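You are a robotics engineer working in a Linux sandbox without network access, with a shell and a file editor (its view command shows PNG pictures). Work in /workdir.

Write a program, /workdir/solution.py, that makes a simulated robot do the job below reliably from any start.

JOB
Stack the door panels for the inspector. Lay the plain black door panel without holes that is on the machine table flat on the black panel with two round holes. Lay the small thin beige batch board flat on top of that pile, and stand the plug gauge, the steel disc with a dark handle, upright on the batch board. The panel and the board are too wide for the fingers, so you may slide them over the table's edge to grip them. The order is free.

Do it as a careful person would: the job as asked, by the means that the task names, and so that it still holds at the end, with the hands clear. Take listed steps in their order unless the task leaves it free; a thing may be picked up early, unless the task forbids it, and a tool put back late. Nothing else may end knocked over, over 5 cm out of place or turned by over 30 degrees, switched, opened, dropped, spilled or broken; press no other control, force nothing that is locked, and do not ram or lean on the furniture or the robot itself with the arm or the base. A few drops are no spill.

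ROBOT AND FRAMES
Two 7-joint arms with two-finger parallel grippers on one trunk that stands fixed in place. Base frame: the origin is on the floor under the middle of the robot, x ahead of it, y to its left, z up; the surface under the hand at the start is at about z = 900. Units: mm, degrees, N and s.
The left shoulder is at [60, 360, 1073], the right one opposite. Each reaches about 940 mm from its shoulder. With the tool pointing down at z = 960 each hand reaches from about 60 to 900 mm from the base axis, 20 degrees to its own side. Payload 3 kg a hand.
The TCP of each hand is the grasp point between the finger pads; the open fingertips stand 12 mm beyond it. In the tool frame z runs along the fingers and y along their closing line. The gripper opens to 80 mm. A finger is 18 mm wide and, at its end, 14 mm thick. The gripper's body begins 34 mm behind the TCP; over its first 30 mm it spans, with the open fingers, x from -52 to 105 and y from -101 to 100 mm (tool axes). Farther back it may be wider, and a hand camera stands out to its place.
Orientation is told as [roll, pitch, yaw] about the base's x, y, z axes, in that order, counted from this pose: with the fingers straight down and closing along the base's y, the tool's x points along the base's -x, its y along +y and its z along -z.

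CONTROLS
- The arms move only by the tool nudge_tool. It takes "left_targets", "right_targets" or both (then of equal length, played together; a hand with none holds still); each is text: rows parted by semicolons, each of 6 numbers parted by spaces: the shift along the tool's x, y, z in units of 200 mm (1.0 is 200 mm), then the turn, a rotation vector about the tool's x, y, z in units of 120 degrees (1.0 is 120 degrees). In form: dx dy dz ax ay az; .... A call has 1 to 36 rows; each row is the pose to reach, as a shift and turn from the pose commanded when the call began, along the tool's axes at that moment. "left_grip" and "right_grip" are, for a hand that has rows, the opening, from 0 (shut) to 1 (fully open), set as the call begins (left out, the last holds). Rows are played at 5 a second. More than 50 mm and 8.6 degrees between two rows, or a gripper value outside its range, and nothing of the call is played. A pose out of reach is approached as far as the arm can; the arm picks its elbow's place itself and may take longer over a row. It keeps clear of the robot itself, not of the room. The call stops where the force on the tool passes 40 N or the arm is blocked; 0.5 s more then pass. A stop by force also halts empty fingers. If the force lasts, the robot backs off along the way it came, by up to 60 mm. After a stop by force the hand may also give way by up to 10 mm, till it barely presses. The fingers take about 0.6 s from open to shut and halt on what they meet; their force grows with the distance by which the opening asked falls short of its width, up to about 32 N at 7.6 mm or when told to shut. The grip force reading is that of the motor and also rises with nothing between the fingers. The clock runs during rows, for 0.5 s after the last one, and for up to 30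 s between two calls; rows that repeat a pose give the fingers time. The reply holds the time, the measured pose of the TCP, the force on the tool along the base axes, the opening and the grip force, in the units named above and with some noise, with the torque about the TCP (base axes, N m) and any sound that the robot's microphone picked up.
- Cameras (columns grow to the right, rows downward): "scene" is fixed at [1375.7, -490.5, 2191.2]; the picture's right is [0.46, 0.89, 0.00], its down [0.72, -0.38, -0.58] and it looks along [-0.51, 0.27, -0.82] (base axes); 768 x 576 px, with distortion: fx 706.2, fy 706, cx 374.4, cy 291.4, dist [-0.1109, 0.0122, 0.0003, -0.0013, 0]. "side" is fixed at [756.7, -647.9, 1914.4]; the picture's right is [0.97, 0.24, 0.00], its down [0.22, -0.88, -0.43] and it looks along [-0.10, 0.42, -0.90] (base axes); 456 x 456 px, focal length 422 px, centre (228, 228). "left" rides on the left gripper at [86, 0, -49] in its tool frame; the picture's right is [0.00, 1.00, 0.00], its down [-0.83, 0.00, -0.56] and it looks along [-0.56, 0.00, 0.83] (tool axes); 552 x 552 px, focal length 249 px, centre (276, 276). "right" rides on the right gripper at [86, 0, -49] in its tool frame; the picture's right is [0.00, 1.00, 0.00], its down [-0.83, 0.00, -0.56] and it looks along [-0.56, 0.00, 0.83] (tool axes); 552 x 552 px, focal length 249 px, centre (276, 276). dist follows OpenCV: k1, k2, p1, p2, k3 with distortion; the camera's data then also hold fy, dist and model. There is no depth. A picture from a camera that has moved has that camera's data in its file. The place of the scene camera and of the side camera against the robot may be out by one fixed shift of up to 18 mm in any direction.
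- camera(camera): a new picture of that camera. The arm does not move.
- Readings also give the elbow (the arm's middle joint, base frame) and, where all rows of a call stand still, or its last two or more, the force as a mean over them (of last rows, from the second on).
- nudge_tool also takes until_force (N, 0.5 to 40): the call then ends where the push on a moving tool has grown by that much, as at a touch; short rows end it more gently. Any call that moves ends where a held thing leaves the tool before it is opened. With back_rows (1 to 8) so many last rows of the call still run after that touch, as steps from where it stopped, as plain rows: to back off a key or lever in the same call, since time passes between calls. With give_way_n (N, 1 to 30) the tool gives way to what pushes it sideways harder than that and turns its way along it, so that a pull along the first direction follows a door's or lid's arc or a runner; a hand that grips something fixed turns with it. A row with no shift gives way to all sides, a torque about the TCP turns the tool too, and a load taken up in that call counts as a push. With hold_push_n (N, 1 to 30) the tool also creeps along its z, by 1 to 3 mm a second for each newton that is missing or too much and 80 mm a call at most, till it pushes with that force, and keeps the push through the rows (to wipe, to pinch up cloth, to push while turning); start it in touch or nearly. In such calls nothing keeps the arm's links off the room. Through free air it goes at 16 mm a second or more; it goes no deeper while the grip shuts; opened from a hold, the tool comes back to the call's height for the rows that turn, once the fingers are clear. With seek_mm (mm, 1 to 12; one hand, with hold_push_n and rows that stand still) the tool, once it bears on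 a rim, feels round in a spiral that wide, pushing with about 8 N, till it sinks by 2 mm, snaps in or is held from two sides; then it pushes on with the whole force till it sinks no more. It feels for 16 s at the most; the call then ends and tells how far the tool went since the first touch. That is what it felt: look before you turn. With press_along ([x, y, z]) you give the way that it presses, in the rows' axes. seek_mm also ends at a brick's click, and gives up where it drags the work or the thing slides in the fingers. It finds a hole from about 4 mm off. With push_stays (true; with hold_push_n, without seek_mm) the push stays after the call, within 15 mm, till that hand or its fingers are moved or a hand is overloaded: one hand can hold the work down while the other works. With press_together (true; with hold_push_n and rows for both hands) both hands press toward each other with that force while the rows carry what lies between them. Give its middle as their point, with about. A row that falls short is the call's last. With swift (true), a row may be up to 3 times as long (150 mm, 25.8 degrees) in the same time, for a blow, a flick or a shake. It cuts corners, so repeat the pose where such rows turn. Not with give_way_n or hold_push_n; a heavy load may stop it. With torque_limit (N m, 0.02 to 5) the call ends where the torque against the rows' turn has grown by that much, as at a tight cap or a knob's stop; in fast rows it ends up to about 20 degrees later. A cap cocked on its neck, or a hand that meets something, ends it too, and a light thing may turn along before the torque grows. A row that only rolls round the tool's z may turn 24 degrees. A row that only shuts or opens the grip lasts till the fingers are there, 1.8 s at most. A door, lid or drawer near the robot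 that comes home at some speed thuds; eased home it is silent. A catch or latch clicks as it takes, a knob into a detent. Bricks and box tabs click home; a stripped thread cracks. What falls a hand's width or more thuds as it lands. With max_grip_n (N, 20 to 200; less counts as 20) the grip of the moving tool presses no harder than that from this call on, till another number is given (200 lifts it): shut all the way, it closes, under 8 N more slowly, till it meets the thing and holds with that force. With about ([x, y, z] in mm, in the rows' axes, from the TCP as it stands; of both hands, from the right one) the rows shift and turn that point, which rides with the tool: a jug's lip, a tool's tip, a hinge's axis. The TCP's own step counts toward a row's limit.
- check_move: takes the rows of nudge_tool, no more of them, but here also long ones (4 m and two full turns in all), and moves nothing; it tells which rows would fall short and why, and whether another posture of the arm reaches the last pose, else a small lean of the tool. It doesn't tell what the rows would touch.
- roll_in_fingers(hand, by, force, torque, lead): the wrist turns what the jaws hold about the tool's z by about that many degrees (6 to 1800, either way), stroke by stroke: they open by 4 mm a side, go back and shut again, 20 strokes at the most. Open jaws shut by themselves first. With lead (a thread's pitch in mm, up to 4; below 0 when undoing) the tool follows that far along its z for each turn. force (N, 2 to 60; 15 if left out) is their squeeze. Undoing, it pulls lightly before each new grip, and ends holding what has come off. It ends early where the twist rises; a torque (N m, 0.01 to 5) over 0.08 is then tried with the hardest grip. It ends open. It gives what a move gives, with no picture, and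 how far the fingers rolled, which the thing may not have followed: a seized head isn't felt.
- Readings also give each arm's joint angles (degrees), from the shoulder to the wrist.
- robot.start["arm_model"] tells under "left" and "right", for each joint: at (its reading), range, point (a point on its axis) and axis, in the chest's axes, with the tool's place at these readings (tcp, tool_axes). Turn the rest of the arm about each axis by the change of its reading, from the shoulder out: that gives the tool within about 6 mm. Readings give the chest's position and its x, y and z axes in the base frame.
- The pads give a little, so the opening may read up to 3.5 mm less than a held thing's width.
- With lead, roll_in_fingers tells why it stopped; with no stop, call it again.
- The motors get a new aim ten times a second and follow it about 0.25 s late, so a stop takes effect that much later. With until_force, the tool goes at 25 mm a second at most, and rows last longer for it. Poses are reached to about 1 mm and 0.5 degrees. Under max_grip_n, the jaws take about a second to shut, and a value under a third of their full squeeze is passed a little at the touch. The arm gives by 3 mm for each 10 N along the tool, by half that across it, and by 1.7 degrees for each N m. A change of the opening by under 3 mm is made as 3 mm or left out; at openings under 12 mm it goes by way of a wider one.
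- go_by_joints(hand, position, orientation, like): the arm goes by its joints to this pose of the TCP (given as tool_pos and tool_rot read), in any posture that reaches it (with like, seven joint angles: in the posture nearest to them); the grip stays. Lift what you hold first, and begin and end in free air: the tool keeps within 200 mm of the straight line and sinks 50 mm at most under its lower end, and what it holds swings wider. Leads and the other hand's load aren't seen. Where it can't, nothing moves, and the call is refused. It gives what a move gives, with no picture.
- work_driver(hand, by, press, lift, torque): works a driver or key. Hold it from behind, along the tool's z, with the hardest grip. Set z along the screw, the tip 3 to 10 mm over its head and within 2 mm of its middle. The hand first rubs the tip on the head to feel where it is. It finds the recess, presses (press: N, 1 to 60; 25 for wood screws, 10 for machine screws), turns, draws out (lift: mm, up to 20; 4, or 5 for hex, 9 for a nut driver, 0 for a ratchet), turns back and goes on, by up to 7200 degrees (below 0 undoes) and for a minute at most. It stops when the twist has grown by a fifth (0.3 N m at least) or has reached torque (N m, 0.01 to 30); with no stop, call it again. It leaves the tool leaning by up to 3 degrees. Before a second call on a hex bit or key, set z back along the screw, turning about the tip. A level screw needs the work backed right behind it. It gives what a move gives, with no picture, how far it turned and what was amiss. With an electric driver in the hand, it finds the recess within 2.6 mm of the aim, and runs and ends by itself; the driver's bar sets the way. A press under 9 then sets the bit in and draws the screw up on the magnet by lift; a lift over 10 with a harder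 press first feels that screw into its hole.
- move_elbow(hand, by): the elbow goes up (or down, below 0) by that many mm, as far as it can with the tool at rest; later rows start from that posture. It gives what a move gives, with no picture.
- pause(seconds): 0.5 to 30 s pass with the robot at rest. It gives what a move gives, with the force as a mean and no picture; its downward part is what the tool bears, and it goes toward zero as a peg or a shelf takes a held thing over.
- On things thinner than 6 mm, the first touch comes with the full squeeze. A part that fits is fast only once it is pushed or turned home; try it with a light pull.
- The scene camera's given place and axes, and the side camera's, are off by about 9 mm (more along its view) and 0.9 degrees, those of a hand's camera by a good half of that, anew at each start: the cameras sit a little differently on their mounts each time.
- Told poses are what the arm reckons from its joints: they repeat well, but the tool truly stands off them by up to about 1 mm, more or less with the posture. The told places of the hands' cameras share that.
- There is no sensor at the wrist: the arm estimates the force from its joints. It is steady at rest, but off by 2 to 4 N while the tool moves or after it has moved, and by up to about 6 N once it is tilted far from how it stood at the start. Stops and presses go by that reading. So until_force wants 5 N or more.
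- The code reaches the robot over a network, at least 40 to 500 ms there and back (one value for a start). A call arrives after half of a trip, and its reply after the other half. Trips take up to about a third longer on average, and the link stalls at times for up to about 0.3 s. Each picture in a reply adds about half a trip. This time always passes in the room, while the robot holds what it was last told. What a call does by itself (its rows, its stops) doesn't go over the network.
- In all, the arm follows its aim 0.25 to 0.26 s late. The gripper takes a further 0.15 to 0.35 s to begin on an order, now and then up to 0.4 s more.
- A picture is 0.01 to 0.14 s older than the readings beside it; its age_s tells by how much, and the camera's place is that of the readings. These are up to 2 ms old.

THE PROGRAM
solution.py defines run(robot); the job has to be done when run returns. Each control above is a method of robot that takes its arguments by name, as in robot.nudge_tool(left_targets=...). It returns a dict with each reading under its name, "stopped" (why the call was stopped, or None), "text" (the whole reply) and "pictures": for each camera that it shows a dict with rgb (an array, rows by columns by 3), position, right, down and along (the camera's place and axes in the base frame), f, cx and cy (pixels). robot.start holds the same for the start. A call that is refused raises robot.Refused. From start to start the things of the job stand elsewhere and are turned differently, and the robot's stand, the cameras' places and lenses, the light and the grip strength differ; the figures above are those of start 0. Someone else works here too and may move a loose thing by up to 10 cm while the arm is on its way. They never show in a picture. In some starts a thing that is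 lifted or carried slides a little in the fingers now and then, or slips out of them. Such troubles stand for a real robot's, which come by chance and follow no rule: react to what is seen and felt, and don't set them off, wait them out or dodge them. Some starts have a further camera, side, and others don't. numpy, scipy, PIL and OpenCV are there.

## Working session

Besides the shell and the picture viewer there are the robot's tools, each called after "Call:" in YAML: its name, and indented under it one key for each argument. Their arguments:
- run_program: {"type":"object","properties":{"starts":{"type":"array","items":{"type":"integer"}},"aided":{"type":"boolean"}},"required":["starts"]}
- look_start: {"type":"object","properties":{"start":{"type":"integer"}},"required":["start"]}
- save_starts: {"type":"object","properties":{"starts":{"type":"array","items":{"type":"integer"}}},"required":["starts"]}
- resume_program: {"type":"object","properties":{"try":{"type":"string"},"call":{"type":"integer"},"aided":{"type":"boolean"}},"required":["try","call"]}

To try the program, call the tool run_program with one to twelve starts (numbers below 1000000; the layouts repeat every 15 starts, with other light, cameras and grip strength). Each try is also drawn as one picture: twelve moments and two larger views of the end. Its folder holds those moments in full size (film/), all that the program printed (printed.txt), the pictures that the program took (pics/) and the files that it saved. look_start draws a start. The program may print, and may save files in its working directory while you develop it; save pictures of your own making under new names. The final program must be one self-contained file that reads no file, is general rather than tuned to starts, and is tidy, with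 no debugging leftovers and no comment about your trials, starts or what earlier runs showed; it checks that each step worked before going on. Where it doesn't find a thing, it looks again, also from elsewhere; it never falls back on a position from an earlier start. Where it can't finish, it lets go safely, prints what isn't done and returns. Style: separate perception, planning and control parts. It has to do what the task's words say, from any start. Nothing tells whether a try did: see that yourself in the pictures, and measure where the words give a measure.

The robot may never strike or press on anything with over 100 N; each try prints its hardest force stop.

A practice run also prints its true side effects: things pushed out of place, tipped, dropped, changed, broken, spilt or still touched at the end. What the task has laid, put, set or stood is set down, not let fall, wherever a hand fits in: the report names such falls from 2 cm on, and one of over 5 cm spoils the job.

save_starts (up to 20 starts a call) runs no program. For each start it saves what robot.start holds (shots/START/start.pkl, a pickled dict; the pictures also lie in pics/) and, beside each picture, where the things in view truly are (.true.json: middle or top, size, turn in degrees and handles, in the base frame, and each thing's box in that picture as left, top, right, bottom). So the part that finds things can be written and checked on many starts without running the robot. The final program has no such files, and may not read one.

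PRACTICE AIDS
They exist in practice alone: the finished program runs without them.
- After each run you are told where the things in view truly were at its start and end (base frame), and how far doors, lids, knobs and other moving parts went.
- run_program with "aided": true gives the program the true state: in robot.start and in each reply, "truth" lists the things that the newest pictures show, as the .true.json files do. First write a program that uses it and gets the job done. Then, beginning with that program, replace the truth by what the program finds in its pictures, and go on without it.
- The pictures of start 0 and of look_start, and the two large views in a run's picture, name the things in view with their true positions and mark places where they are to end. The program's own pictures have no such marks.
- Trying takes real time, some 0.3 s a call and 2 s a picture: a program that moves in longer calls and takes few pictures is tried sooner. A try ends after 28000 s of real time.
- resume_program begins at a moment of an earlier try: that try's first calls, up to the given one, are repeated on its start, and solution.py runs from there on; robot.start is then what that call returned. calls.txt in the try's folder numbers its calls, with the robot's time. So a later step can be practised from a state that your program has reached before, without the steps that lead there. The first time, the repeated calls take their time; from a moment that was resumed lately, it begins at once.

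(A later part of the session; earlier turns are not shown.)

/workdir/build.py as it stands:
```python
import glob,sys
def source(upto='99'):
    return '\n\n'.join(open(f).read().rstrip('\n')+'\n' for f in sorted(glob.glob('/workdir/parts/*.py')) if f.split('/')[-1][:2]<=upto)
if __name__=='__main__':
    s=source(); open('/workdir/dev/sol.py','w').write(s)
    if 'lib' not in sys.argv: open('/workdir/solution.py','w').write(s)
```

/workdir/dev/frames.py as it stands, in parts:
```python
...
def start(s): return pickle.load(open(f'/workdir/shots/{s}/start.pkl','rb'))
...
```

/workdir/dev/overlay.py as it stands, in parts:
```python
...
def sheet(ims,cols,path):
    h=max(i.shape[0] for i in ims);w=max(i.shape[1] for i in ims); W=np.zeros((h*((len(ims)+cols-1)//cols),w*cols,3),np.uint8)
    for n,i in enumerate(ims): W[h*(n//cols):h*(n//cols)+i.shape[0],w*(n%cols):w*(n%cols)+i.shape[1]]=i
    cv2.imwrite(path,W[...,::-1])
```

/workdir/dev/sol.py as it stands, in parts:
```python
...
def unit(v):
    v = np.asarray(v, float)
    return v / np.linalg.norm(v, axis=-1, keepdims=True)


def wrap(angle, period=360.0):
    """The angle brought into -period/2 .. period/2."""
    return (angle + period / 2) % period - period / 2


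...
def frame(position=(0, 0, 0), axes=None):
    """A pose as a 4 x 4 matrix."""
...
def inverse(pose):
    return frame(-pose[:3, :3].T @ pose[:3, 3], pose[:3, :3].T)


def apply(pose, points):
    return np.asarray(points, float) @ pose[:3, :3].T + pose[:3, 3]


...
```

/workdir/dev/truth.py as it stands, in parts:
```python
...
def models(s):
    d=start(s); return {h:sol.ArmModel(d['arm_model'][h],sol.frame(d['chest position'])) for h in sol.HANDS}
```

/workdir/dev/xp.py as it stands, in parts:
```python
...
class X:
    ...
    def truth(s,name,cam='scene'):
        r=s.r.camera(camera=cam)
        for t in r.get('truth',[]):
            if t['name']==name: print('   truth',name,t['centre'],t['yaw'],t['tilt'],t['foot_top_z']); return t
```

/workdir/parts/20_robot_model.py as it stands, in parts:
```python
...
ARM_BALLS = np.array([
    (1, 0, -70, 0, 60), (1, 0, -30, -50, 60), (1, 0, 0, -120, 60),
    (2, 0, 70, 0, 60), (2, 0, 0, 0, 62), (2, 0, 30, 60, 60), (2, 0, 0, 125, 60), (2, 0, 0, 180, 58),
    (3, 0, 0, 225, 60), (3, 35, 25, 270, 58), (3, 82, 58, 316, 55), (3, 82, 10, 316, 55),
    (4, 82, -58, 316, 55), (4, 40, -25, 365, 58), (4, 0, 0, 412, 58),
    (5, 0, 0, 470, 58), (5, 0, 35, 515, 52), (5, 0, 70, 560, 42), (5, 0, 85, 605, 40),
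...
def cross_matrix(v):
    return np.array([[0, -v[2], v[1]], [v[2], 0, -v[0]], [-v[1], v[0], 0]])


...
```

```bash
cd /workdir; cat parts/20_robot_model.py parts/30_workplace.py
```

```text
# ======================================================================================
# Model of the robot: kinematics and shape
# ======================================================================================

HANDS = ("left", "right")
FINGERTIP = 12.0            # the fingertips stand this far beyond the TCP
PALM = 34.0                 # the gripper's body begins this far behind the TCP
FULL_OPENING = 80.0
HAND_CAMERA = frame((86, 0, -49), np.array([[0, 1, 0], [-0.829, 0, -0.559], [-0.559, 0, 0.829]]).T)

# Balls that fill the right arm (the left is its mirror image): link, place from the shoulder
# with all joints at zero, radius.
ARM_BALLS = np.array([
    (1, 0, -70, 0, 60), (1, 0, -30, -50, 60), (1, 0, 0, -120, 60),
    (2, 0, 70, 0, 60), (2, 0, 0, 0, 62), (2, 0, 30, 60, 60), (2, 0, 0, 125, 60), (2, 0, 0, 180, 58),
    (3, 0, 0, 225, 60), (3, 35, 25, 270, 58), (3, 82, 58, 316, 55), (3, 82, 10, 316, 55),
    (4, 82, -58, 316, 55), (4, 40, -25, 365, 58), (4, 0, 0, 412, 58),
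    (5, 0, 0, 470, 58), (5, 0, 35, 515, 52), (5, 0, 70, 560, 42), (5, 0, 85, 605, 40),
    (5, 0, 90, 650, 42), (5, 0, 75, 700, 54),
    (6, 0, 0, 700, 54), (6, -45, 0, 700, 52), (6, -88, 0, 660, 50), (6, -88, 0, 710, 50),
    (7, -88, 0, 760, 48), (7, -88, 0, 790, 46)], float)

# Balls that fill the gripper's body and its camera: place in the tool frame, radius.
HAND_BALLS = np.array(
    [(x, y, -46, 13) for x in (-10, 10) for y in (-89, -60, -30, 0, 30, 60, 89)]
    + [(0, y, -75, 30) for y in (-73, -37, 0, 37, 73)]
    + [(0, -62, -118, 28), (0, 62, -118, 28), (-32, 0, -68, 28), (50, 0, -72, 24), (86, 0, -56, 30)], float)

# Balls that fill one finger: x, distance from the pad's face, z in the tool frame, radius.
FINGER_BALLS = np.array([(-3, 7, 5, 7.5), (3, 7, 5, 7.5), (0, 9, -8, 10), (0, 15, -24, 12)], float)

# The stand that carries the arms, and its mast: ranges of x, y and z in the base frame.
STAND = [((-230, 155), (-495, 495), (680, 742)),
         ((-235, -155), (-40, 40), (740, 1500)), ((-280, -60), (-130, 130), (1470, 1750)),
         ((-95, 135), (270, 450), (740, 830)), ((-95, 135), (-450, -270), (740, 830)),
         ((-10, 130), (290, 430), (830, 900)), ((-10, 130), (-430, -290), (830, 900))]


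def cross_matrix(v):
    return np.array([[0, -v[2], v[1]], [v[2], 0, -v[0]], [-v[1], v[0], 0]])


class ArmModel:
    """Kinematics of one arm; every method works on many postures at once."""

    def __init__(self, description, chest):
        self.low, self.high = np.array(description["range"], float).T
        points = apply(chest, description["point"])
        axes = unit(np.array(description["axis"]) @ chest[:3, :3].T)
        tool = chest @ frame(description["tcp"],
                             Rotation.from_matrix(np.array(description["tool_axes"]).T).as_matrix())
        self._set_joints(points, axes, tool)
        links = self.links(-np.array([description["at"]], float))[0]
        self._set_joints(np.array([apply(link, p) for link, p in zip(links, points)]),
                         np.array([link[:3, :3] @ a for link, a in zip(links, axes)]), links[6] @ tool)
        self.shoulder = self.points[1]
        self.ball_links = ARM_BALLS[:, 0].astype(int) - 1
        mirror = (1, -np.sign(self.shoulder[1]), 1)
        self.ball_places = np.column_stack([ARM_BALLS[:, 1:4] * mirror + self.shoulder,
                                            np.ones(len(ARM_BALLS))])

    def _set_joints(self, points, axes, tool):
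        self.points, self.axes, self.tool_at_zero = points, axes, tool
        self._twists = np.zeros((7, 4, 4))
        for twist, point, axis in zip(self._twists, points, axes):
            twist[:3, :3] = cross_matrix(axis)
            twist[:3, 3] = -np.cross(axis, point)
        self._twists_squared = self._twists @ self._twists

    def links(self, postures):
        """How each link has moved from where it is with all joints at zero."""
        angles = np.radians(postures)[..., None, None]
        links = np.eye(4) + np.sin(angles) * self._twists + (1 - np.cos(angles)) * self._twists_squared
        for joint in range(1, 7):
            links[:, joint] = links[:, joint - 1] @ links[:, joint]
        return links

    def tools(self, postures):
        return self.links(postures)[:, 6] @ self.tool_at_zero

    def tool(self, posture):
        return self.tools(np.array([posture], float))[0]

    def balls(self, postures):
        """The middles of the arm's balls and the tool's pose."""
        links = self.links(postures)
        middles = np.einsum("nbij,bj->nbi", links[:, self.ball_links, :3], self.ball_places)
        return middles, links[:, 6] @ self.tool_at_zero

    def limit_margin(self, postures):
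        return np.minimum(postures - self.low, self.high - postures).min(-1)

    def step_toward(self, postures, goals, damping=1e-4):
        """The least joint motion toward the goal poses, and the error before it (m and rad)."""
        links = self.links(postures)
        tools = links[:, 6] @ self.tool_at_zero
        axes = np.einsum("njab,jb->nja", links[:, :, :3, :3], self.axes)
        points = np.einsum("njab,jb->nja", links[:, :, :3, :3], self.points) + links[:, :, :3, 3]
        jacobian = np.concatenate([np.cross(axes, tools[:, None, :3, 3] - points) / 1000, axes], axis=2)
        turn = goals[..., :3, :3] @ tools[:, :3, :3].transpose(0, 2, 1)
        sine = (turn[:, [2, 0, 1], [1, 2, 0]] - turn[:, [1, 2, 0], [2, 0, 1]]) / 2
        size = np.linalg.norm(sine, axis=1) + 1e-12
        angle = np.arctan2(size, (np.trace(turn, axis1=1, axis2=2) - 1) / 2)
        error = np.concatenate([(goals[..., :3, 3] - tools[:, :3, 3]) / 1000,
                                sine * (angle / size)[:, None]], axis=1)
        square = jacobian.transpose(0, 2, 1) @ jacobian + damping * np.eye(6)
        motion = (jacobian @ np.linalg.solve(square, error[..., None]))[..., 0]
        return np.degrees(motion), np.linalg.norm(error, axis=1)

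    def solve(self, goals, seeds, margin=8.0):
        """Postures that reach the goal poses from these seeds, and which of them did."""
        postures = np.array(seeds, float)
        for round_ in range(24):
            motion, error = self.step_toward(postures, goals, 1e-2 if round_ < 12 else 1e-4)
            motion *= np.minimum(1, 40 / (np.abs(motion).max(1, keepdims=True) + 1e-9))
            postures = np.clip(postures + motion, self.low + margin, self.high - margin)
        return postures, error < 1e-3

    def follow(self, postures, poses):
        """The postures that the arm's controller takes along the poses, and whether it keeps up.

        The controller moves the joints as little as it can. Poses has one row of steps for all
        postures, or one for each.
        """
        postures = np.array(postures, float)
        poses = np.broadcast_to(poses, (len(postures),) + poses.shape[-3:])
        path = np.empty((len(postures), poses.shape[1], 7))
        keeps_up = np.ones(len(postures), bool)
        for index in range(poses.shape[1]):
            before = postures
            for _ in range(3):
                motion, error = self.step_toward(postures, poses[:, index])
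                postures = postures + np.clip(motion, -40, 40)
            keeps_up &= (error < 2e-3) & (np.abs(postures - before).max(1) < 25)
            path[:, index] = postures
        return path, keeps_up
# ======================================================================================
# Model of the workplace and the things
# ======================================================================================

PANEL_SIZE = (360.0, 225.0, 18.0)
PANEL_RECESS = 2.4          # the field inside a panel's frame lies this much lower
BOARD_SIZE = (140.0, 90.0, 6.0)
GAUGE_SIZE = (35.0, 35.0, 77.0)

# The machine frame has its origin on the table's front edge, in front of the nearer boring
# head; x points into the table, y along the edge and z up from the table top.
# Parts: ranges of x, y and z, and a radius by which the part is rounded out.
MACHINE_PARTS = {
    "table": ((-4, 1100), (-2100, 655), (-900, 0), 1),
    "cupboard handles": ((-45, 0), (-1000, 0), (-900, -260), 10),
    "fence": ((343, 373), (-113, 252), (0, 22), 6),
    "offcuts": ((150, 400), (297, 640), (0, 22), 4),
    "hinge tray": ((258, 560), (-1290, -1083), (0, 70), 10),
    "near bit": ((144, 144), (0, 0), (207, 260), 30),
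    "far bit": ((144, 144), (244, 244), (207, 260), 30),
    "near head": ((144, 144), (0, 0), (252, 1000), 57),
    "far head": ((144, 144), (244, 244), (252, 1000), 57),
    "depth stops": ((80, 150), (-25, 270), (385, 1000), 12),
    "head carriers": ((180, 340), (-95, 340), (430, 1000), 15),
    "carrier arms": ((340, 1100), (-70, 315), (310, 1000), 15),
    "control box": ((556, 700), (-885, -355), (132, 345), 8),
    "controls": ((534, 560), (-870, -390), (163, 300), 10),
    "stop button": ((515, 560), (-860, -797), (160, 222), 10),
    "air valve": ((515, 700), (-1220, -890), (130, 300), 12),
    "gantry": ((650, 1100), (-2100, 655), (0, 330), 10),
    "trolley": ((-1000, -130), (425, 1500), (-900, -172), 20),
    "trolley load": ((-620, -235), (745, 1500), (-180, 400), 20),
}


@dataclass(frozen=True)
class Layout:
    """Where the machine and the four things of the job are; None for what is not known."""
    machine: np.ndarray = None
    bored: Block = None
    plain: Block = None
    board: Block = None
    gauge: Block = None

    def things(self):
        named = {name: getattr(self, name) for name in ("bored", "plain", "board", "gauge")}
        return {name: thing for name, thing in named.items() if thing is not None}

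    @property
    def table_height(self):
        return self.machine[2, 3]

    @property
    def inward(self):
        """The heading that leads from the table's edge straight into the table."""
        return heading_of(self.machine[:3, 0])

    def depth_of(self, points):
        """How far points lie inside the table's front edge."""
        return apply(inverse(self.machine), points)[..., 0]

    def part(self, name):
        return Block.spanning(self.machine, *MACHINE_PARTS[name][:3])


def ball_grid(size, spacing):
    """Balls that stand for a flat thing or a post of this size: place and radius."""
    radius = min(size) / 2
    lines = [np.linspace(radius - s / 2, s / 2 - radius, math.ceil((s - 2 * radius) / spacing) + 1)
             for s in size]
    return np.array([(*place, radius) for place in itertools.product(*lines)])


class Obstacles:
    """Rounded boxes, and how far balls are from them."""

    def __init__(self, blocks_and_radii):
        blocks, radii = zip(*blocks_and_radii)
        inverses = np.array([inverse(block.pose) for block in blocks], np.float32)
        self.turns = inverses[:, :3, :3].transpose(2, 1, 0).reshape(3, -1)
        self.shifts = inverses[:, :3, 3].T.reshape(-1)
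        self.halves = (np.array([block.size for block in blocks], np.float32) / 2).T.reshape(-1)
        self.radii = np.array(radii, np.float32)

    def clearance(self, middles, radii):
        """The least gap between the boxes and each set of balls (sets x balls x 3)."""
        count = len(self.radii)
        beyond = np.abs(middles.astype(np.float32).reshape(-1, 3) @ self.turns + self.shifts) - self.halves
        np.maximum(beyond, 0, out=beyond)
        beyond *= beyond
        gaps = np.sqrt(beyond[:, :count] + beyond[:, count:2 * count] + beyond[:, 2 * count:]) - self.radii
        return (gaps.min(1).reshape(middles.shape[:2]) - radii).min(1)


def ball_gaps(middles, radii, other_middles, other_radii):
    """The gaps between two sets of balls, for many postures."""
    middles, other_middles = middles.astype(np.float32), other_middles.astype(np.float32)
    squares = ((middles ** 2).sum(-1)[..., :, None] + (other_middles ** 2).sum(-1)[..., None, :]
               - 2 * middles @ np.swapaxes(other_middles, -1, -2))
    return np.sqrt(np.maximum(squares, 0)) - (radii[:, None] + other_radii).astype(np.float32)


def tool_balls(tools, balls):
    """The middles of balls that ride on the tool, for many tool poses."""
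    return balls[:, :3] @ tools[:, :3, :3].transpose(0, 2, 1) + tools[:, None, :3, 3]


def finger_balls(opening):
    one = FINGER_BALLS + (0, opening / 2, 0, 0)
    return np.concatenate([one, one * (1, -1, 1, 1)])


class Space:
    """The room that one arm moves in: tells how much clearance its postures have."""

    ARM_MARGIN = 12.0           # kept beyond the arm's balls
    JOINT_MARGIN = 5.0          # degrees kept from the joints' ends

    def __init__(self, model, layout, other_arm=None):
        """other_arm is the other arm's model and posture."""
        self.model, self.layout = model, layout
        self.stand = Obstacles([(Block.spanning(np.eye(4), *ranges), 10) for ranges in STAND])
        self._obstacles = {}
        links = ARM_BALLS[:, 0]
        self._near, self._far = links <= 2, links >= 5
        self._upper_arm = links <= 4
        self.other = None
        if other_arm is not None:
            middles, tools = other_arm[0].balls(np.array([other_arm[1]], float))
            riders = np.concatenate([HAND_BALLS, finger_balls(FULL_OPENING)])
            self.other = (np.concatenate([middles, tool_balls(tools, riders)], axis=1),
                          np.concatenate([ARM_BALLS[:, 4], riders[:, 3]]) + 20)

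    def obstacles(self, leave_out=()):
        if leave_out not in self._obstacles:
            parts = [(self.layout.part(name), MACHINE_PARTS[name][3]) for name in MACHINE_PARTS
                     if name not in leave_out]
            things = [(thing, 12 if name == "gauge" else 1) for name, thing in self.layout.things().items()
                      if name not in leave_out]
            self._obstacles[leave_out] = Obstacles(parts + things)
        return self._obstacles[leave_out]

    def hand_clearance(self, tools, opening=FULL_OPENING, touching=(), load=None):
        """The clearance of the hand alone. The fingers and the load may meet what is named in touching."""
        free = self.obstacles(tuple(name for name in touching if name == "palm")).clearance(
            tool_balls(tools, HAND_BALLS), HAND_BALLS[:, 3])
        riders = finger_balls(opening) if load is None else np.concatenate([finger_balls(opening), load])
        return np.minimum(free, self.obstacles(tuple(touching)).clearance(tool_balls(tools, riders), riders[:, 3]))

    def arm_clearance(self, postures, load=None):
        """The clearance of the arm from the room, and of arm, hand and load from the robot."""
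        middles, tools = self.model.balls(postures)
        radii = ARM_BALLS[:, 4]
        riders = np.concatenate([HAND_BALLS[::2], finger_balls(FULL_OPENING)[::4]] + ([] if load is None else [load]))
        hand = tool_balls(tools, riders)
        outer = np.concatenate([middles[:, ~self._near], hand], axis=1)
        outer_radii = np.concatenate([radii[~self._near], riders[:, 3]])
        gaps = [self.obstacles().clearance(middles[:, ~self._near], radii[~self._near] + self.ARM_MARGIN),
                self.stand.clearance(outer, outer_radii),
                ball_gaps(middles[:, self._near], radii[self._near],
                          middles[:, self._far][:, 2:], radii[self._far][2:]).min((1, 2)) - 5,
                ball_gaps(middles[:, :18], radii[:18], hand, riders[:, 3]).min((1, 2)) - 10,
                (self.model.limit_margin(postures) - self.JOINT_MARGIN) * 3]
        if self.other is not None:
            gaps.append(ball_gaps(outer, outer_radii, *self.other).min((1, 2)))
        return np.min(gaps, axis=0)
```

```bash
cd /workdir; cat dev/xp.py dev/frames.py dev/truth.py dev/overlay.py; cat solution.py; ls runs
```

```text
"""Small helpers for experiments."""
import numpy as np
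from scipy.spatial.transform import Rotation as Rot
R0=np.diag([-1.,1,-1])
def rpy2R(r): return Rot.from_euler('xyz',r,degrees=True).as_matrix()@R0
def R2rpy(R): return Rot.from_matrix(R@R0.T).as_euler('xyz',degrees=True)
def rz(a): return Rot.from_euler('z',a,degrees=True).as_matrix()
def side_R(head,pitch,sign=1):
    """tool z along heading, pitched down; y upward-ish * sign"""
    h=np.radians(head);p=np.radians(pitch)
    z=np.array([np.cos(h)*np.cos(p),np.sin(h)*np.cos(p),-np.sin(p)])
    y=sign*np.array([np.cos(h)*np.sin(p),np.sin(h)*np.sin(p),np.cos(p)])
    return np.c_[np.cross(y,z),y,z]
class X:
    def __init__(s,robot):
        s.r=robot; s.last=robot.start; s.cmd={h:s.meas(h) for h in('left','right')}
    def meas(s,h): return np.array(s.last[h+'_tool_pos'],float),rpy2R(s.last[h+'_tool_rot'])
    def rows(s,h,poses,step=45,astep=8):
        p0,Ra=s.cmd[h]; out=[]; pp,Rp=p0,Ra
        for p,R in poses:
            p=np.array(p,float); R=Rp if R is None else R
            rv=Rot.from_matrix(Rp.T@R).as_rotvec()
            n=int(max(1,np.ceil(np.linalg.norm(p-pp)/step),np.ceil(np.degrees(np.linalg.norm(rv))/astep)))
            for k in range(1,n+1):
                out.append((pp+(p-pp)*k/n,Rp@Rot.from_rotvec(rv*k/n).as_matrix()))
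            pp,Rp=p,R
        return out
    def text(s,h,rows):
        p0,Ra=s.cmd[h]
        return '; '.join(' '.join('%.5f'%v for v in np.r_[Ra.T@(p-p0)/200,np.degrees(Rot.from_matrix(Ra.T@R).as_rotvec())/120]) for p,R in rows)
    def go(s,h,poses,grip=None,step=45,astep=8,tag='',**kw):
        rows=s.rows(h,poses,step,astep)
        while rows:
            part,rows=rows[:36],rows[36:]
            a={h+'_targets':s.text(h,part)}
            if grip is not None:a[h+'_grip']=grip
            s.last=s.r.nudge_tool(**a,**kw)
            s.cmd[h]=part[-1]
            if s.last['stopped']:
                s.cmd[h]=s.meas(h); break
        s.show(h,tag); return s.last
    def joints(s,h,p,R,like=None,tag=''):
        kw={} if like is None else {'like':list(map(float,like))}
        s.last=s.r.go_by_joints(hand=h,position=list(map(float,p)),orientation=list(map(float,R2rpy(R))),**kw)
        s.cmd[h]=s.meas(h); s.show(h,tag)
    def show(s,h,tag):
        L=s.last
        print(tag,'t',L['time_s'],'p',L[h+'_tool_pos'],'r',L[h+'_tool_rot'],'F',L[h+'_force'],'T',L[h+'_torque'],'w',L[h+'_width'],L[h+'_gripper_force'],'q',L[h+'_joint angles'],'stop',L['stopped'],'pics',list(L.get('pictures',{})))
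    def truth(s,name,cam='scene'):
        r=s.r.camera(camera=cam)
        for t in r.get('truth',[]):
            if t['name']==name: print('   truth',name,t['centre'],t['yaw'],t['tilt'],t['foot_top_z']); return t
"""True machine frames and things of the saved starts (development only)."""
import json,glob,pickle,numpy as np
YAW={1:-45,3:-45,4:-45,7:-45,8:-45,2:45}
def things(s):
    T={}
    for f in glob.glob(f'/workdir/shots/{s}/pics/*.true.json'):
        for t in json.load(open(f))['things']: T[t['name']]=t
    return T
def frame(s):
    s%=15
    T=things(s); a=np.radians(YAW.get(s,0)); R=np.array([[np.cos(a),-np.sin(a),0],[np.sin(a),np.cos(a),0],[0,0,1]])
    for n,(u,v) in {'second cup bit':(146,0),'second boring head':(144,0),'bore button':(554,-414)}.items():
        if n in T:
            m=R.T@np.array(T[n]['centre']); e=round((m[0]-u)/50)*50; v0=round((m[1]-v-9)/50)*50+9
            return R,R@np.array([e,v0,0.]),YAW.get(s,0),e,v0
def start(s): return pickle.load(open(f'/workdir/shots/{s}/start.pkl','rb'))
def project(c,P):
    d=np.asarray(P,float)-c['position']; z=d@np.array(c['along']); x=d@np.array(c['right'])/z; y=d@np.array(c['down'])/z
    r2=x*x+y*y
    if 'dist' in c:
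        k1,k2,p1,p2,k3=c['dist']; g=1+k1*r2+k2*r2**2+k3*r2**3
        x,y=x*g+2*p1*x*y+p2*(r2+2*x*x),y*g+p1*(r2+2*y*y)+2*p2*x*y
    return np.stack([c['f']*x+c['cx'],c.get('fy',c['f'])*y+c['cy']],-1),np.where(r2<3,z,-1)
if __name__=='__main__':
    for s in range(15):
        R,o,y,e,v0=frame(s); T=things(s)
        f=lambda n:'%4.0f %5.0f %3.0f'%(*(R.T@(np.array(T[n]['centre'])-o))[:2],(T[n]['yaw']-y)%180)
        sh=lambda k:'%4.0f %5.0f'%tuple((R.T@(np.array([60,360*k,0])-o))[:2])
        print('%2d yaw %3d e %d v0 %d | L %s R %s | panel %s | bored %s | board %s | gauge %s'%(s,y,e,v0,sh(1),sh(-1),f('door panel'),f('bored door panel'),f('batch board'),f('plug gauge')[:10]))
import sys; sys.path.insert(0,'/workdir/dev')
from frames import frame as mframe, things, start
import sol, numpy as np
NAMES={'plain':'door panel','bored':'bored door panel','board':'batch board','gauge':'plug gauge'}
def block(t): return sol.Block(sol.flat_frame(*t['centre'],t['yaw']),tuple(t['size']))
def layout(s):
    R,o,y,e,v0=mframe(s); T=things(s%15)
    return sol.Layout(sol.frame(o+[0,0,900],R),**{k:block(T[n]) for k,n in NAMES.items()})
def models(s):
    d=start(s); return {h:sol.ArmModel(d['arm_model'][h],sol.frame(d['chest position'])) for h in sol.HANDS}
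import sys,json,glob,cv2; sys.path.insert(0,'/workdir/dev')
from frames import *
def loadpic(path):
    c={k:(np.array(v) if isinstance(v,list) else v) for k,v in json.load(open(path[:-4]+'.json')).items()}
    c['rgb']=cv2.imread(path)[...,::-1].copy(); return c
def line(im,c,a,b,col,k=1):
    P=np.linspace(a,b,40); px,z=project(c,P)
    for i in range(39):
        if z[i]>20 and z[i+1]>20: cv2.line(im,tuple(np.int32((px[i]+.5)*k*16-8)),tuple(np.int32((px[i+1]+.5)*k*16-8)),col,1,cv2.LINE_AA,4)
def box(im,c,R,o,b,col,k=1):
    lo,hi=np.array(b[0::2],float),np.array(b[1::2],float)
    C=[np.where([i&1,i&2,i&4],hi,lo) for i in range(8)]
    for i in range(8):
        for j in(1,2,4):
            if not i&j: line(im,c,R@C[i]+o,R@C[i|j]+o,col,k)
def ray(c,px):
    x=(px[0]-c['cx'])/c['f'];y=(px[1]-c['cy'])/c.get('fy',c['f'])
    if 'dist' in c:
        x,y=cv2.undistortPoints(np.array([[[x,y]]]),np.eye(3),np.array(c['dist']))[0,0]
    d=c['along']+x*c['right']+y*c['down']; return d/np.linalg.norm(d)
def sheet(ims,cols,path):
    h=max(i.shape[0] for i in ims);w=max(i.shape[1] for i in ims); W=np.zeros((h*((len(ims)+cols-1)//cols),w*cols,3),np.uint8)
    for n,i in enumerate(ims): W[h*(n//cols):h*(n//cols)+i.shape[0],w*(n%cols):w*(n%cols)+i.shape[1]]=i
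    cv2.imwrite(path,W[...,::-1])
import sys; sys.path.insert(0,'/workdir/dev')
from xp import *
def run(robot):
    x=X(robot); h='right'
    x.show=lambda h,tag: tag and print(tag,'z',x.last[h+'_tool_pos'][2],'cmd %.1f'%x.cmd[h][0][2],x.last[h+'_force'],(x.last['stopped'] or '')[:17],(x.last['stopped'] or '')[50:80])
    def tr():
        for t in robot.camera(camera='scene')['truth']:
            if t['name']=='bored door panel': print('  panel',t['centre'][:2],t['yaw']); return t
    c=np.array([662,-10,918.])
    x.go(h,[(c+[0,0,20],R0)],grip=1.0)
    for rate,lim in((0.4,15),(0.8,15),(1.5,15),(0.4,25),(0.8,25),(1.5,25)):
        x.go(h,[(c+[0,0,12],R0)]*3)
        x.go(h,[(c+[0,0,3],R0)],step=rate,until_force=lim,tag='rate %.1f lim %d'%(rate,lim))
        x.last=robot.pause(seconds=1); x.show(h,'    rest')
        x.go(h,[(c+[0,0,14],R0)])
    x.go(h,[(c+[0,0,12],R0)]*3)
    x.go(h,[(c+[0,0,2],R0)],step=.4,tag='press')
    x.go(h,[(c+[-50,0,2],rz(10)@R0)],step=10,tag='drag'); tr()
    x.go(h,[(c+[0,0,2],rz(20)@R0)],step=10,tag='drag'); tr()
    x.go(h,[(c+[0,-50,2],rz(35)@R0)],step=10,tag='drag'); tr()
    x.go(h,[(c+[0,0,2],rz(50)@R0)],step=10,tag='drag'); tr()
    x.go(h,[(c+[0,0,2],rz(40)@R0)],astep=1,tag='twist'); tr()
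    x.go(h,[(c+[0,0,32],None)],step=10,tag='up'); tr()
002_start0
003_start0
004_start0
005_start0
006_start0
007_start11
009_start19
009_start22
009_start23
009_start3
009_start33
009_start34
009_start4
009_start8
010_start15
010_start30
010_start45
011_start45
012_start45
```

View /workdir/start0/pics/000_scene.png

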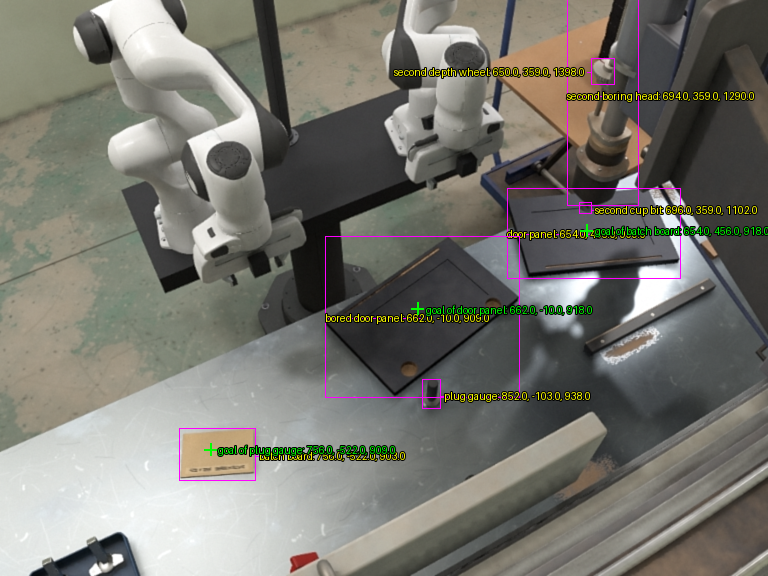

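```bash
cd /workdir; cat > dev/sheets.py <<'E'
import sys; sys.path.insert(0,'/workdir/dev')
from overlay import *
cam=sys.argv[1]; ss=[int(a) for a in sys.argv[2:]]
ims=[]
for s in ss:
    d=start(s)
    im=d['pictures'][cam]['rgb'].copy() if cam in d['pictures'] else np.zeros((10,10,3),np.uint8)
    cv2.putText(im,str(s),(5,20),0,.7,(255,255,0),2); ims.append(im)
sheet(ims,2 if cam=='scene' else 3,'/workdir/out/sheet.png')
E
python3 dev/sheets.py scene 2 4 7 12; python3 -c "
import sys; sys.path.insert(0,'dev')
from frames import *
for s in range(35):
    d=start(s); print(s,[(k,v['rgb'].shape[:2],round(v['f'])) for k,v in d['pictures'].items()], np.round(d['pictures']['scene']['position']), np.round(d['pictures']['side']['position']) if 'side' in d['pictures'] else None, d['chest position'])
"
```

```text
0 [('scene', (576, 768), 706), ('right', (552, 552), 249), ('left', (552, 552), 249), ('side', (456, 456), 422)] [1376. -490. 2191.] [ 757. -648. 1914.] [0.0, 0.2, 1073.0]
1 [('scene', (576, 768), 688), ('right', (552, 552), 249), ('left', (552, 552), 249), ('side', (456, 456), 577)] [ -532. -1184.  1805.] [  271. -1476.  1995.] [0.2, -0.0, 1073.0]
2 [('scene', (576, 768), 535), ('right', (552, 552), 249), ('left', (552, 552), 249), ('side', (456, 456), 424)] [1075. -211. 1684.] [ 409. 1134. 1804.] [0.1, 0.1, 1072.9]
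3 [('scene', (576, 768), 485), ('right', (552, 552), 249), ('left', (552, 552), 249), ('side', (456, 456), 626)] [  64. -928. 1859.] [ 854.  911. 1848.] [0.0, -0.1, 1073.1]
4 [('scene', (576, 768), 524), ('right', (552, 552), 249), ('left', (552, 552), 249), ('side', (456, 456), 483)] [  -60. -1046.  1906.] [1292. -526. 1908.] [0.1, 0.0, 1072.9]
5 [('scene', (576, 768), 710), ('right', (552, 552), 249), ('left', (552, 552), 249), ('side', (456, 456), 386)] [1578. -991. 2224.] [ 922. -750. 1734.] [-0.3, 0.1, 1073.0]
6 [('scene', (576, 768), 585), ('right', (552, 552), 249), ('left', (552, 552), 249), ('side', (456, 456), 476)] [1041. -376. 1903.] [1310.  496. 2175.] [-0.0, -0.1, 1072.9]
7 [('scene', (576, 768), 523), ('right', (552, 552), 249), ('left', (552, 552), 249), ('side', (456, 456), 380)] [  355. -1003.  1818.] [ 918. -797. 1837.] [0.1, 0.2, 1073.1]
8 [('scene', (576, 768), 533), ('right', (552, 552), 249), ('left', (552, 552), 249), ('side', (456, 456), 430)] [1256. -712. 1725.] [  308. -1320.  1723.] [-0.1, -0.0, 1072.9]
9 [('scene', (576, 768), 647), ('right', (552, 552), 249), ('left', (552, 552), 249), ('side', (456, 456), 508)] [1178. -201. 1848.] [1017. -740. 1682.] [0.1, 0.0, 1073.0]
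10 [('scene', (576, 768), 570), ('right', (552, 552), 249), ('left', (552, 552), 249), ('side', (456, 456), 346)] [1194.  -79. 1903.] [ 926. -644. 1678.] [-0.2, 0.2, 1073.0]
11 [('scene', (576, 768), 603), ('right', (552, 552), 249), ('left', (552, 552), 249), ('side', (456, 456), 469)] [1132. -481. 1736.] [1496.  514. 1985.] [0.0, 0.0, 1072.9]
12 [('scene', (576, 768), 710), ('right', (552, 552), 249), ('left', (552, 552), 249), ('side', (456, 456), 599)] [1023. -492. 2119.] [ 102. -552. 2118.] [0.1, 0.0, 1073.0]
13 [('scene', (576, 768), 693), ('right', (552, 552), 249), ('left', (552, 552), 249), ('side', (456, 456), 616)] [1245.   27. 1865.] [ 954. -724. 2144.] [-0.0, -0.0, 1073.0]
14 [('scene', (576, 768), 594), ('right', (552, 552), 249), ('left', (552, 552), 249), ('side', (456, 456), 496)] [ 654. -874. 1527.] [1134. -159. 1843.] [0.1, 0.1, 1073.1]
15 [('scene', (576, 768), 570), ('right', (552, 552), 249), ('left', (552, 552), 249), ('side', (456, 456), 626)] [1500. -191. 1703.] [ 1403. -1257.  2143.] [-0.1, 0.0, 1072.9]
16 [('scene', (576, 768), 608), ('right', (552, 552), 249), ('left', (552, 552), 249), ('side', (456, 456), 380)] [  800. -1148.  1718.] [1125. -635. 1778.] [-0.1, 0.3, 1072.9]
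17 [('scene', (576, 768), 491), ('right', (552, 552), 249), ('left', (552, 552), 249), ('side', (456, 456), 562)] [1122.   -3. 1817.] [ 668. -481. 2077.] [0.0, -0.1, 1072.9]
18 [('scene', (576, 768), 710), ('right', (552, 552), 249), ('left', (552, 552), 249), ('side', (456, 456), 371)] [   33. -1375.  1772.] [1242. -625. 1589.] [0.0, 0.1, 1073.2]
19 [('scene', (576, 768), 534), ('right', (552, 552), 249), ('left', (552, 552), 249), ('side', (456, 456), 391)] [ -28. -842. 1834.] [1154. -384. 1838.] [-0.0, 0.1, 1073.0]
20 [('scene', (576, 768), 583), ('right', (552, 552), 249), ('left', (552, 552), 249), ('side', (456, 456), 626)] [1128. -749. 1604.] [ 1401. -1153.  2206.] [-0.1, -0.0, 1072.9]
21 [('scene', (576, 768), 542), ('right', (552, 552), 249), ('left', (552, 552), 249), ('side', (456, 456), 372)] [ 947. -628. 1780.] [1194.  506. 1782.] [0.0, -0.0, 1072.8]
22 [('scene', (576, 768), 447), ('right', (552, 552), 249), ('left', (552, 552), 249), ('side', (456, 456), 448)] [  93. -878. 1884.] [1297. -635. 2136.] [0.1, 0.0, 1073.0]
23 [('scene', (576, 768), 455), ('right', (552, 552), 249), ('left', (552, 552), 249), ('side', (456, 456), 363)] [  -5. -964. 1892.] [  730. -1015.  1933.] [-0.0, -0.0, 1073.1]
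24 [('scene', (576, 768), 634), ('right', (552, 552), 249), ('left', (552, 552), 249), ('side', (456, 456), 626)] [1190.    9. 1839.] [  764. -1304.  2313.] [0.0, 0.2, 1073.2]
25 [('scene', (576, 768), 573), ('right', (552, 552), 249), ('left', (552, 552), 249), ('side', (456, 456), 495)] [1029. -575. 1696.] [1556.  780. 1888.] [-0.1, 0.1, 1072.9]
26 [('scene', (576, 768), 574), ('right', (552, 552), 249), ('left', (552, 552), 249), ('side', (456, 456), 541)] [1239.  454. 1747.] [1238. -496. 2139.] [0.0, -0.0, 1073.2]
27 [('scene', (576, 768), 519), ('right', (552, 552), 249), ('left', (552, 552), 249), ('side', (456, 456), 626)] [   0.  843. 1589.] [ -417. -1448.  2307.] [0.1, -0.0, 1073.1]
28 [('scene', (576, 768), 550), ('right', (552, 552), 249), ('left', (552, 552), 249), ('side', (456, 456), 626)] [ 974. -584. 1787.] [  790. -1303.  2196.] [0.1, -0.2, 1073.0]
29 [('scene', (576, 768), 517), ('right', (552, 552), 249), ('left', (552, 552), 249), ('side', (456, 456), 558)] [ 840. -542. 1842.] [1277.  425. 2102.] [-0.2, 0.1, 1073.1]
30 [('scene', (576, 768), 448), ('right', (552, 552), 249), ('left', (552, 552), 249), ('side', (456, 456), 479)] [ 881. -580. 1938.] [1569.  402. 2104.] [-0.1, -0.2, 1072.9]
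31 [('scene', (576, 768), 627), ('right', (552, 552), 249), ('left', (552, 552), 249), ('side', (456, 456), 509)] [  590. -1053.  1888.] [ -275. -1028.  2140.] [0.1, -0.1, 1073.0]
32 [('scene', (576, 768), 670), ('right', (552, 552), 249), ('left', (552, 552), 249), ('side', (456, 456), 626)] [1395. -263. 1926.] [1191. -783. 2196.] [-0.0, 0.1, 1072.9]
33 [('scene', (576, 768), 582), ('right', (552, 552), 249), ('left', (552, 552), 249), ('side', (456, 456), 437)] [ 828.  471. 2088.] [   90. -1084.  1578.] [-0.2, 0.1, 1072.8]
34 [('scene', (576, 768), 598), ('right', (552, 552), 249), ('left', (552, 552), 249), ('side', (456, 456), 501)] [   79. -1233.  1594.] [-311. -706. 1595.] [-0.0, -0.1, 1073.1]
```

View /workdir/out/sheet.png

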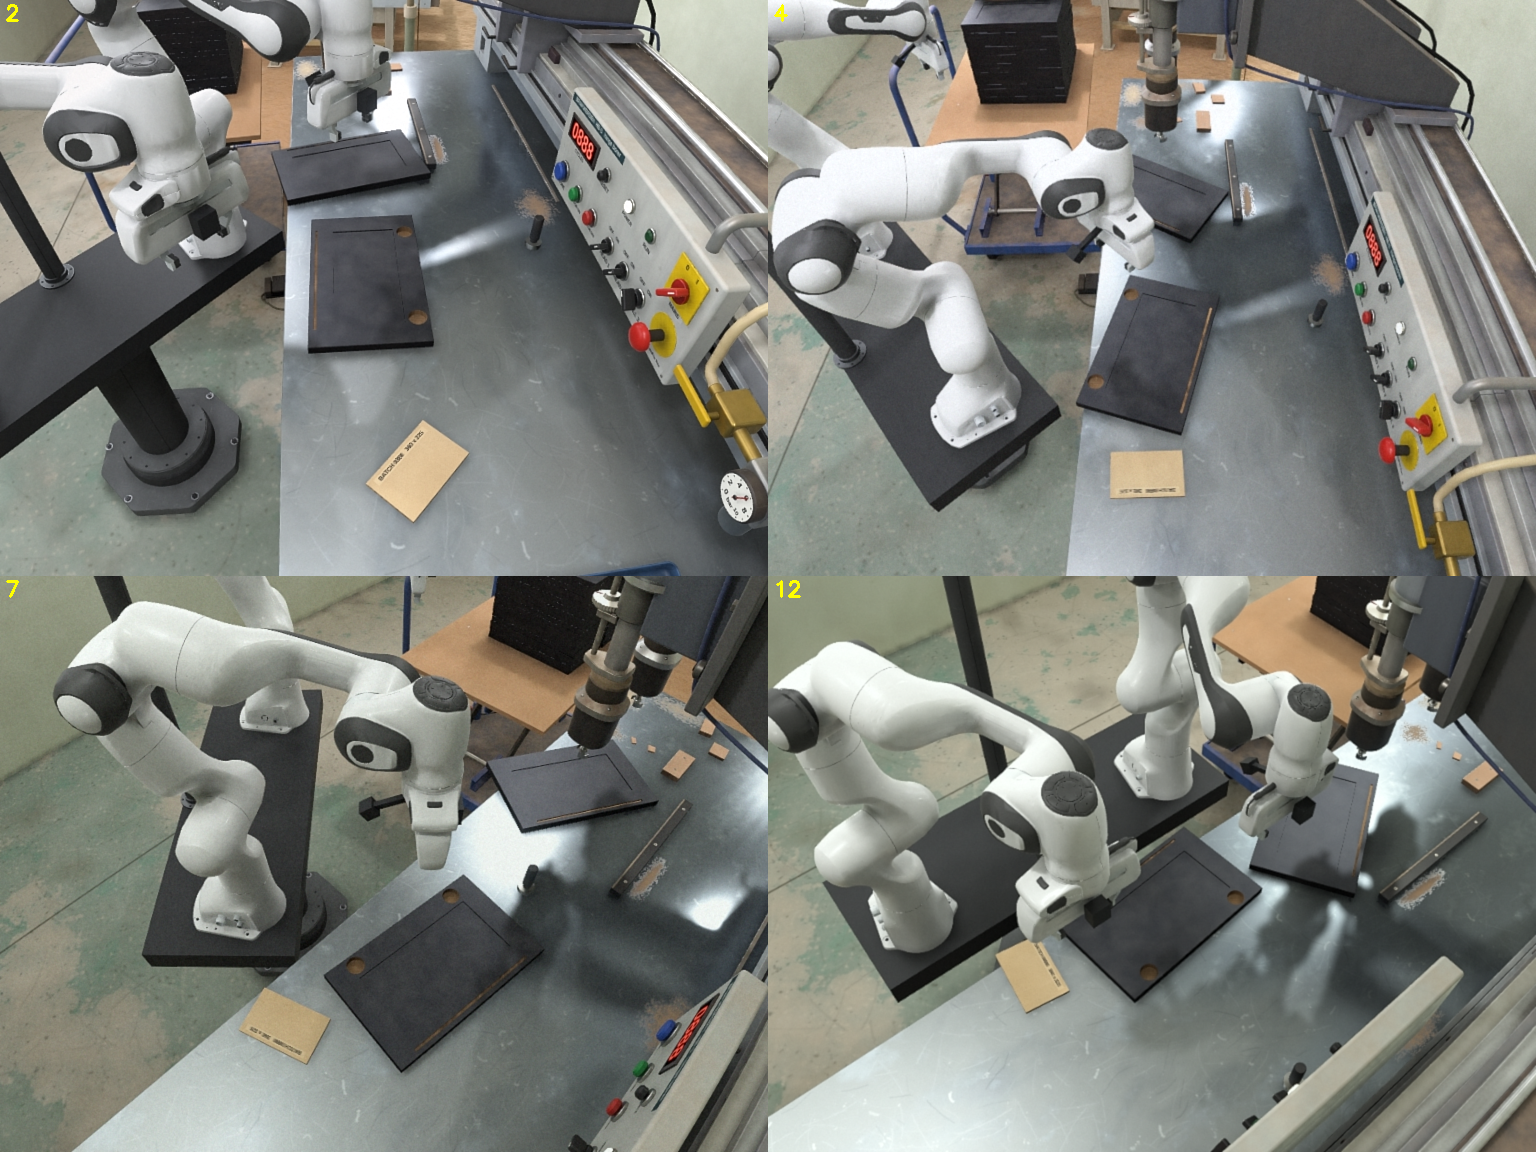

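```bash
cd /workdir; python3 - <<'E'
import re
s=open('parts/20_robot_model.py').read()
old=s[s.index('def cross_matrix(v):'):]
new='''def cross_matrix(v):
    return np.array([[0, -v[2], v[1]], [v[2], 0, -v[0]], [-v[1], v[0], 0]])


def dot(a, b):
    return (a * b).sum(-1)


def turned(axis, angles, vectors):
    """Vectors turned about one axis, each by its own angle in radians."""
    along = dot(vectors, axis)[..., None] * axis
    return (along + np.cos(angles)[..., None] * (vectors - along)
            + np.sin(angles)[..., None] * (vectors @ cross_matrix(axis).T))


def angle_about(axis, start, end):
    """The turn about an axis that takes one vector to the other."""
    return np.arctan2(dot(start @ cross_matrix(axis).T, end),
                      dot(start, end) - dot(start, axis) * dot(end, axis))


def angles_for(axis, vector, direction, wanted):
    """The two turns of a vector that give it the wanted part along a direction (NaN if none)."""
    fixed = dot(vector, axis) * dot(direction, axis)
    cosine, sine = dot(vector, direction) - fixed, dot(vector @ cross_matrix(axis).T, direction)
    with np.errstate(invalid="ignore", divide="ignore"):
        spread = np.arccos((wanted - fixed) / np.hypot(cosine, sine))
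    return np.arctan2(sine, cosine) + np.array([spread, -spread])


class ArmModel:
    """Kinematics of one arm; every method works on many postures at once."""

    def __init__(self, description, chest):
        self.low, self.high = np.array(description["range"], float).T
        points = apply(chest, description["point"])
        axes = unit(np.array(description["axis"]) @ chest[:3, :3].T)
        tool = chest @ frame(description["tcp"],
                             Rotation.from_matrix(np.array(description["tool_axes"]).T).as_matrix())
        self._set_joints(points, axes, tool)
        links = self.links(-np.array([description["at"]], float))[0]
        self._set_joints(np.array([apply(link, p) for link, p in zip(links, points)]),
                         np.array([link[:3, :3] @ a for link, a in zip(links, axes)]), links[6] @ tool)
        self.shoulder, self.elbow, self.wrist = self.points[[1, 3, 5]]
        self.ball_links = ARM_BALLS[:, 0].astype(int) - 1
        mirror = (1, -np.sign(self.shoulder[1]), 1)
        self.ball_places = np.column_stack([ARM_BALLS[:, 1:4] * mirror + self.shoulder,
                                            np.ones(len(ARM_BALLS))])

    def _set_joints(self, points, axes, tool):
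        self.points, self.axes, self.tool_at_zero = points, axes, tool
        self._twists = np.zeros((7, 4, 4))
        for twist, point, axis in zip(self._twists, points, axes):
            twist[:3, :3] = cross_matrix(axis)
            twist[:3, 3] = -np.cross(axis, point)
        self._twists_squared = self._twists @ self._twists

    def links(self, postures):
        """How each link has moved from where it is with all joints at zero."""
        angles = np.radians(postures)[..., None, None]
        links = np.eye(4) + np.sin(angles) * self._twists + (1 - np.cos(angles)) * self._twists_squared
        for joint in range(1, 7):
            links[:, joint] = links[:, joint - 1] @ links[:, joint]
        return links

    def tools(self, postures):
        return self.links(postures)[:, 6] @ self.tool_at_zero

    def tool(self, posture):
        return self.tools(np.array([posture], float))[0]

    def balls(self, postures):
        """The middles of the arm's balls and the tool's pose."""
        links = self.links(postures)
        middles = np.einsum("nbij,bj->nbi", links[:, self.ball_links, :3], self.ball_places)
        return middles, links[:, 6] @ self.tool_at_zero

    def limit_margin(self, postures):
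        return np.minimum(postures - self.low, self.high - postures).min(-1)

    def solve(self, goals, spacing=8.0, margin=6.0):
        """All postures that reach the goal poses, with the last joint stepped through its range.

        Gives the number of the goal that each posture reaches, and the postures.
        """
        axis = self.axes
        lasts = np.radians(np.arange(self.low[6] + margin, self.high[6] - margin, spacing))[:, None, None]
        undone = np.eye(4) - np.sin(lasts) * self._twists[6] + (1 - np.cos(lasts)) * self._twists_squared[6]
        link = ((goals @ inverse(self.tool_at_zero))[:, None] @ undone).reshape(-1, 4, 4)
        source = np.arange(len(link))
        joints = np.zeros((len(link), 7))
        joints[:, 6] = np.tile(lasts.ravel(), len(goals))

        def branch(joint, angles):
            """Keeps those of the two angles of each posture that the joint can take."""
            angles = self._into_range(joint, angles)
            side, kept = np.nonzero(np.abs(np.degrees(angles) - (self.low[joint] + self.high[joint]) / 2)
                                    < (self.high[joint] - self.low[joint]) / 2 - margin)
            branched = joints[kept]
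            branched[:, joint] = angles[side, kept]
            return source[kept], branched, kept

        upper, fore = self.shoulder - self.elbow, self.wrist - self.elbow
        reach = link[:, :3, :3] @ self.wrist + link[:, :3, 3] - self.shoulder
        source, joints, _ = branch(3, angles_for(axis[3], fore, upper,
                                                 (upper @ upper + fore @ fore - dot(reach, reach)) / 2))
        from_hand = -np.einsum("nij,ni->nj", link[source, :3, :3], reach[source])
        from_forearm = turned(axis[3], -joints[:, 3], upper) - fore
        source, joints, kept = branch(5, angles_for(axis[5], from_hand, axis[4], from_forearm @ axis[4]))
        joints[:, 4] = angle_about(axis[4], turned(axis[5], joints[:, 5], from_hand[kept]), from_forearm[kept])
        ball = np.array([axis[2], axis[1]])[:, None]
        for joint in (3, 4, 5):
            ball = turned(axis[joint], -joints[:, joint], ball)
        along, across = np.einsum("nij,knj->kni", link[source, :3, :3], ball)
        source, joints, kept = branch(1, angles_for(axis[1], axis[2], axis[0], along @ axis[0]))
        joints[:, 0] = angle_about(axis[0], turned(axis[1], joints[:, 1], axis[2]), along[kept])
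        joints[:, 2] = angle_about(axis[2], axis[1], turned(axis[1], -joints[:, 1],
                                                            turned(axis[0], -joints[:, 0], across[kept])))
        postures = np.degrees(self._into_range(slice(None), joints))
        inside = self.limit_margin(postures) >= margin - 1e-6
        return source[inside] // len(lasts), postures[inside]

    def _into_range(self, joint, angles):
        middle = np.radians(self.low[joint] + self.high[joint]) / 2
        return middle + wrap(angles - middle, 2 * math.pi)

    def track(self, postures, goals):
        """The postures after a short step to the goal poses, and whether the arm keeps up.

        Like the arm's controller, this moves the joints as little as it can.
        """
        before = postures
        for _ in range(3):
            links = self.links(postures)
            tools = links[:, 6] @ self.tool_at_zero
            axes = np.einsum("njab,jb->nja", links[:, :, :3, :3], self.axes)
            points = np.einsum("njab,jb->nja", links[:, :, :3, :3], self.points) + links[:, :, :3, 3]
            jacobian = np.concatenate([np.cross(axes, tools[:, None, :3, 3] - points) / 1000, axes], axis=2)
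            turn = goals[..., :3, :3] @ tools[:, :3, :3].transpose(0, 2, 1)
            error = np.concatenate([(goals[..., :3, 3] - tools[:, :3, 3]) / 1000,
                                    (turn[:, [2, 0, 1], [1, 2, 0]] - turn[:, [1, 2, 0], [2, 0, 1]]) / 2], axis=1)
            square = jacobian.transpose(0, 2, 1) @ jacobian + 1e-4 * np.eye(6)
            motion = (jacobian @ np.linalg.solve(square, error[..., None]))[..., 0]
            postures = postures + np.clip(np.degrees(motion), -40, 40)
        return postures, (np.linalg.norm(error, axis=1) < 2e-3) & (np.abs(postures - before).max(1) < 22)
'''
open('parts/20_robot_model.py','w').write(s.replace(old,new))
E
python3 build.py lib; cd dev; python3 - <<'E'
import truth,sol,numpy as np,time
for s in (0,7):
  M=truth.models(s)
  for h,m in M.items():
    print(np.round(m.points-m.shoulder,1).tolist()); print(np.round(m.axes,3).tolist())
    rng=np.random.default_rng(0)
    q=rng.uniform(m.low+10,m.high-10,(300,7)); T=m.tools(q)
    t=time.time(); i,Q=m.solve(T); dt=time.time()-t
    E=m.tools(Q); e=np.linalg.norm(E[:,:3,3]-T[i,:3,3],axis=1); r=np.abs(E[:,:3,:3]-T[i,:3,:3]).max((1,2))
    near=[np.abs(Q[i==k]-q[k]).max(1).min() if (i==k).any() else 999 for k in range(300)]
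    print(h,dt,len(Q),'err',np.percentile(e,[50,99,100]),r.max(),'near',np.percentile(near,[50,80,90,95,99]))
E
```

```text
[[-0.0, 0.0, 0.0], [0.0, 0.0, 0.0], [-0.0, 0.0, 316.0], [82.5, 0.0, 316.0], [-0.0, 0.1, 700.1], [-0.0, 0.1, 700.1], [-88.0, 0.0, 807.2]]
[[0.0, 0.0, -1.0], [0.0, 1.0, 0.0], [-0.0, 0.0, -1.0], [0.0, 1.0, -0.0], [-0.0, -0.0, -1.0], [-0.0, 1.0, -0.0], [-0.0, -0.0, -1.0]]
left 0.019490718841552734 8278 err [0.0732155  0.10657494 0.10700254] 3.7247982476174e-14 near [  5.03193057  16.80377706  27.09531047  43.44189997 122.63549363]
[[0.0, 0.0, 0.0], [0.0, 0.0, 0.0], [-0.1, -0.0, 316.0], [82.5, -0.0, 316.0], [-0.0, -0.0, 700.1], [-0.0, -0.0, 700.1], [-88.0, -0.0, 807.0]]
[[0.0, 0.0, 1.0], [0.0, 1.0, -0.0], [-0.0, -0.0, 1.0], [-0.0, 1.0, 0.0], [-0.0, -0.0, 1.0], [-0.0, 1.0, 0.0], [-0.0, -0.0, 1.0]]
right 0.015368223190307617 8259 err [0.06493751 0.09451974 0.09490515] 2.2699897517242107e-13 near [  5.04505898  16.76563262  27.09411208  43.44303676 122.66594829]
[[-0.0, 0.0, 0.0], [0.0, 0.0, 0.0], [-0.1, 0.0, 316.0], [82.5, 0.0, 316.0], [-0.1, 0.0, 700.0], [-0.1, 0.0, 700.0], [-88.0, 0.0, 806.9]]
[[0.0, 0.0, -1.0], [-0.0, 1.0, 0.0], [0.0, 0.0, -1.0], [-0.0, 1.0, 0.0], [0.0, 0.0, -1.0], [-0.0, 1.0, 0.0], [0.0, 0.0, -1.0]]
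left 0.015505790710449219 8274 err [0.09077938 0.13223085 0.13275824] 9.581224702515101e-14 near [  5.02839773  16.81440698  27.08965599  43.53331912 122.62165637]
[[-0.0, 0.0, 0.0], [0.0, 0.0, 0.0], [-0.0, -0.0, 316.0], [82.5, 0.0, 316.0], [0.0, -0.0, 699.9], [0.0, -0.0, 699.9], [-88.0, -0.0, 806.9]]
[[0.0, 0.0, 1.0], [-0.0, 1.0, 0.0], [-0.0, -0.0, 1.0], [-0.0, 1.0, 0.0], [-0.0, 0.0, 1.0], [-0.0, 1.0, -0.0], [0.0, -0.0, 1.0]]
right 0.015598297119140625 8272 err [0.01267253 0.01844977 0.01852398] 1.3489209749195652e-13 near [  5.00043856  16.75034428  27.09940477  43.47388065 122.62883633]
```

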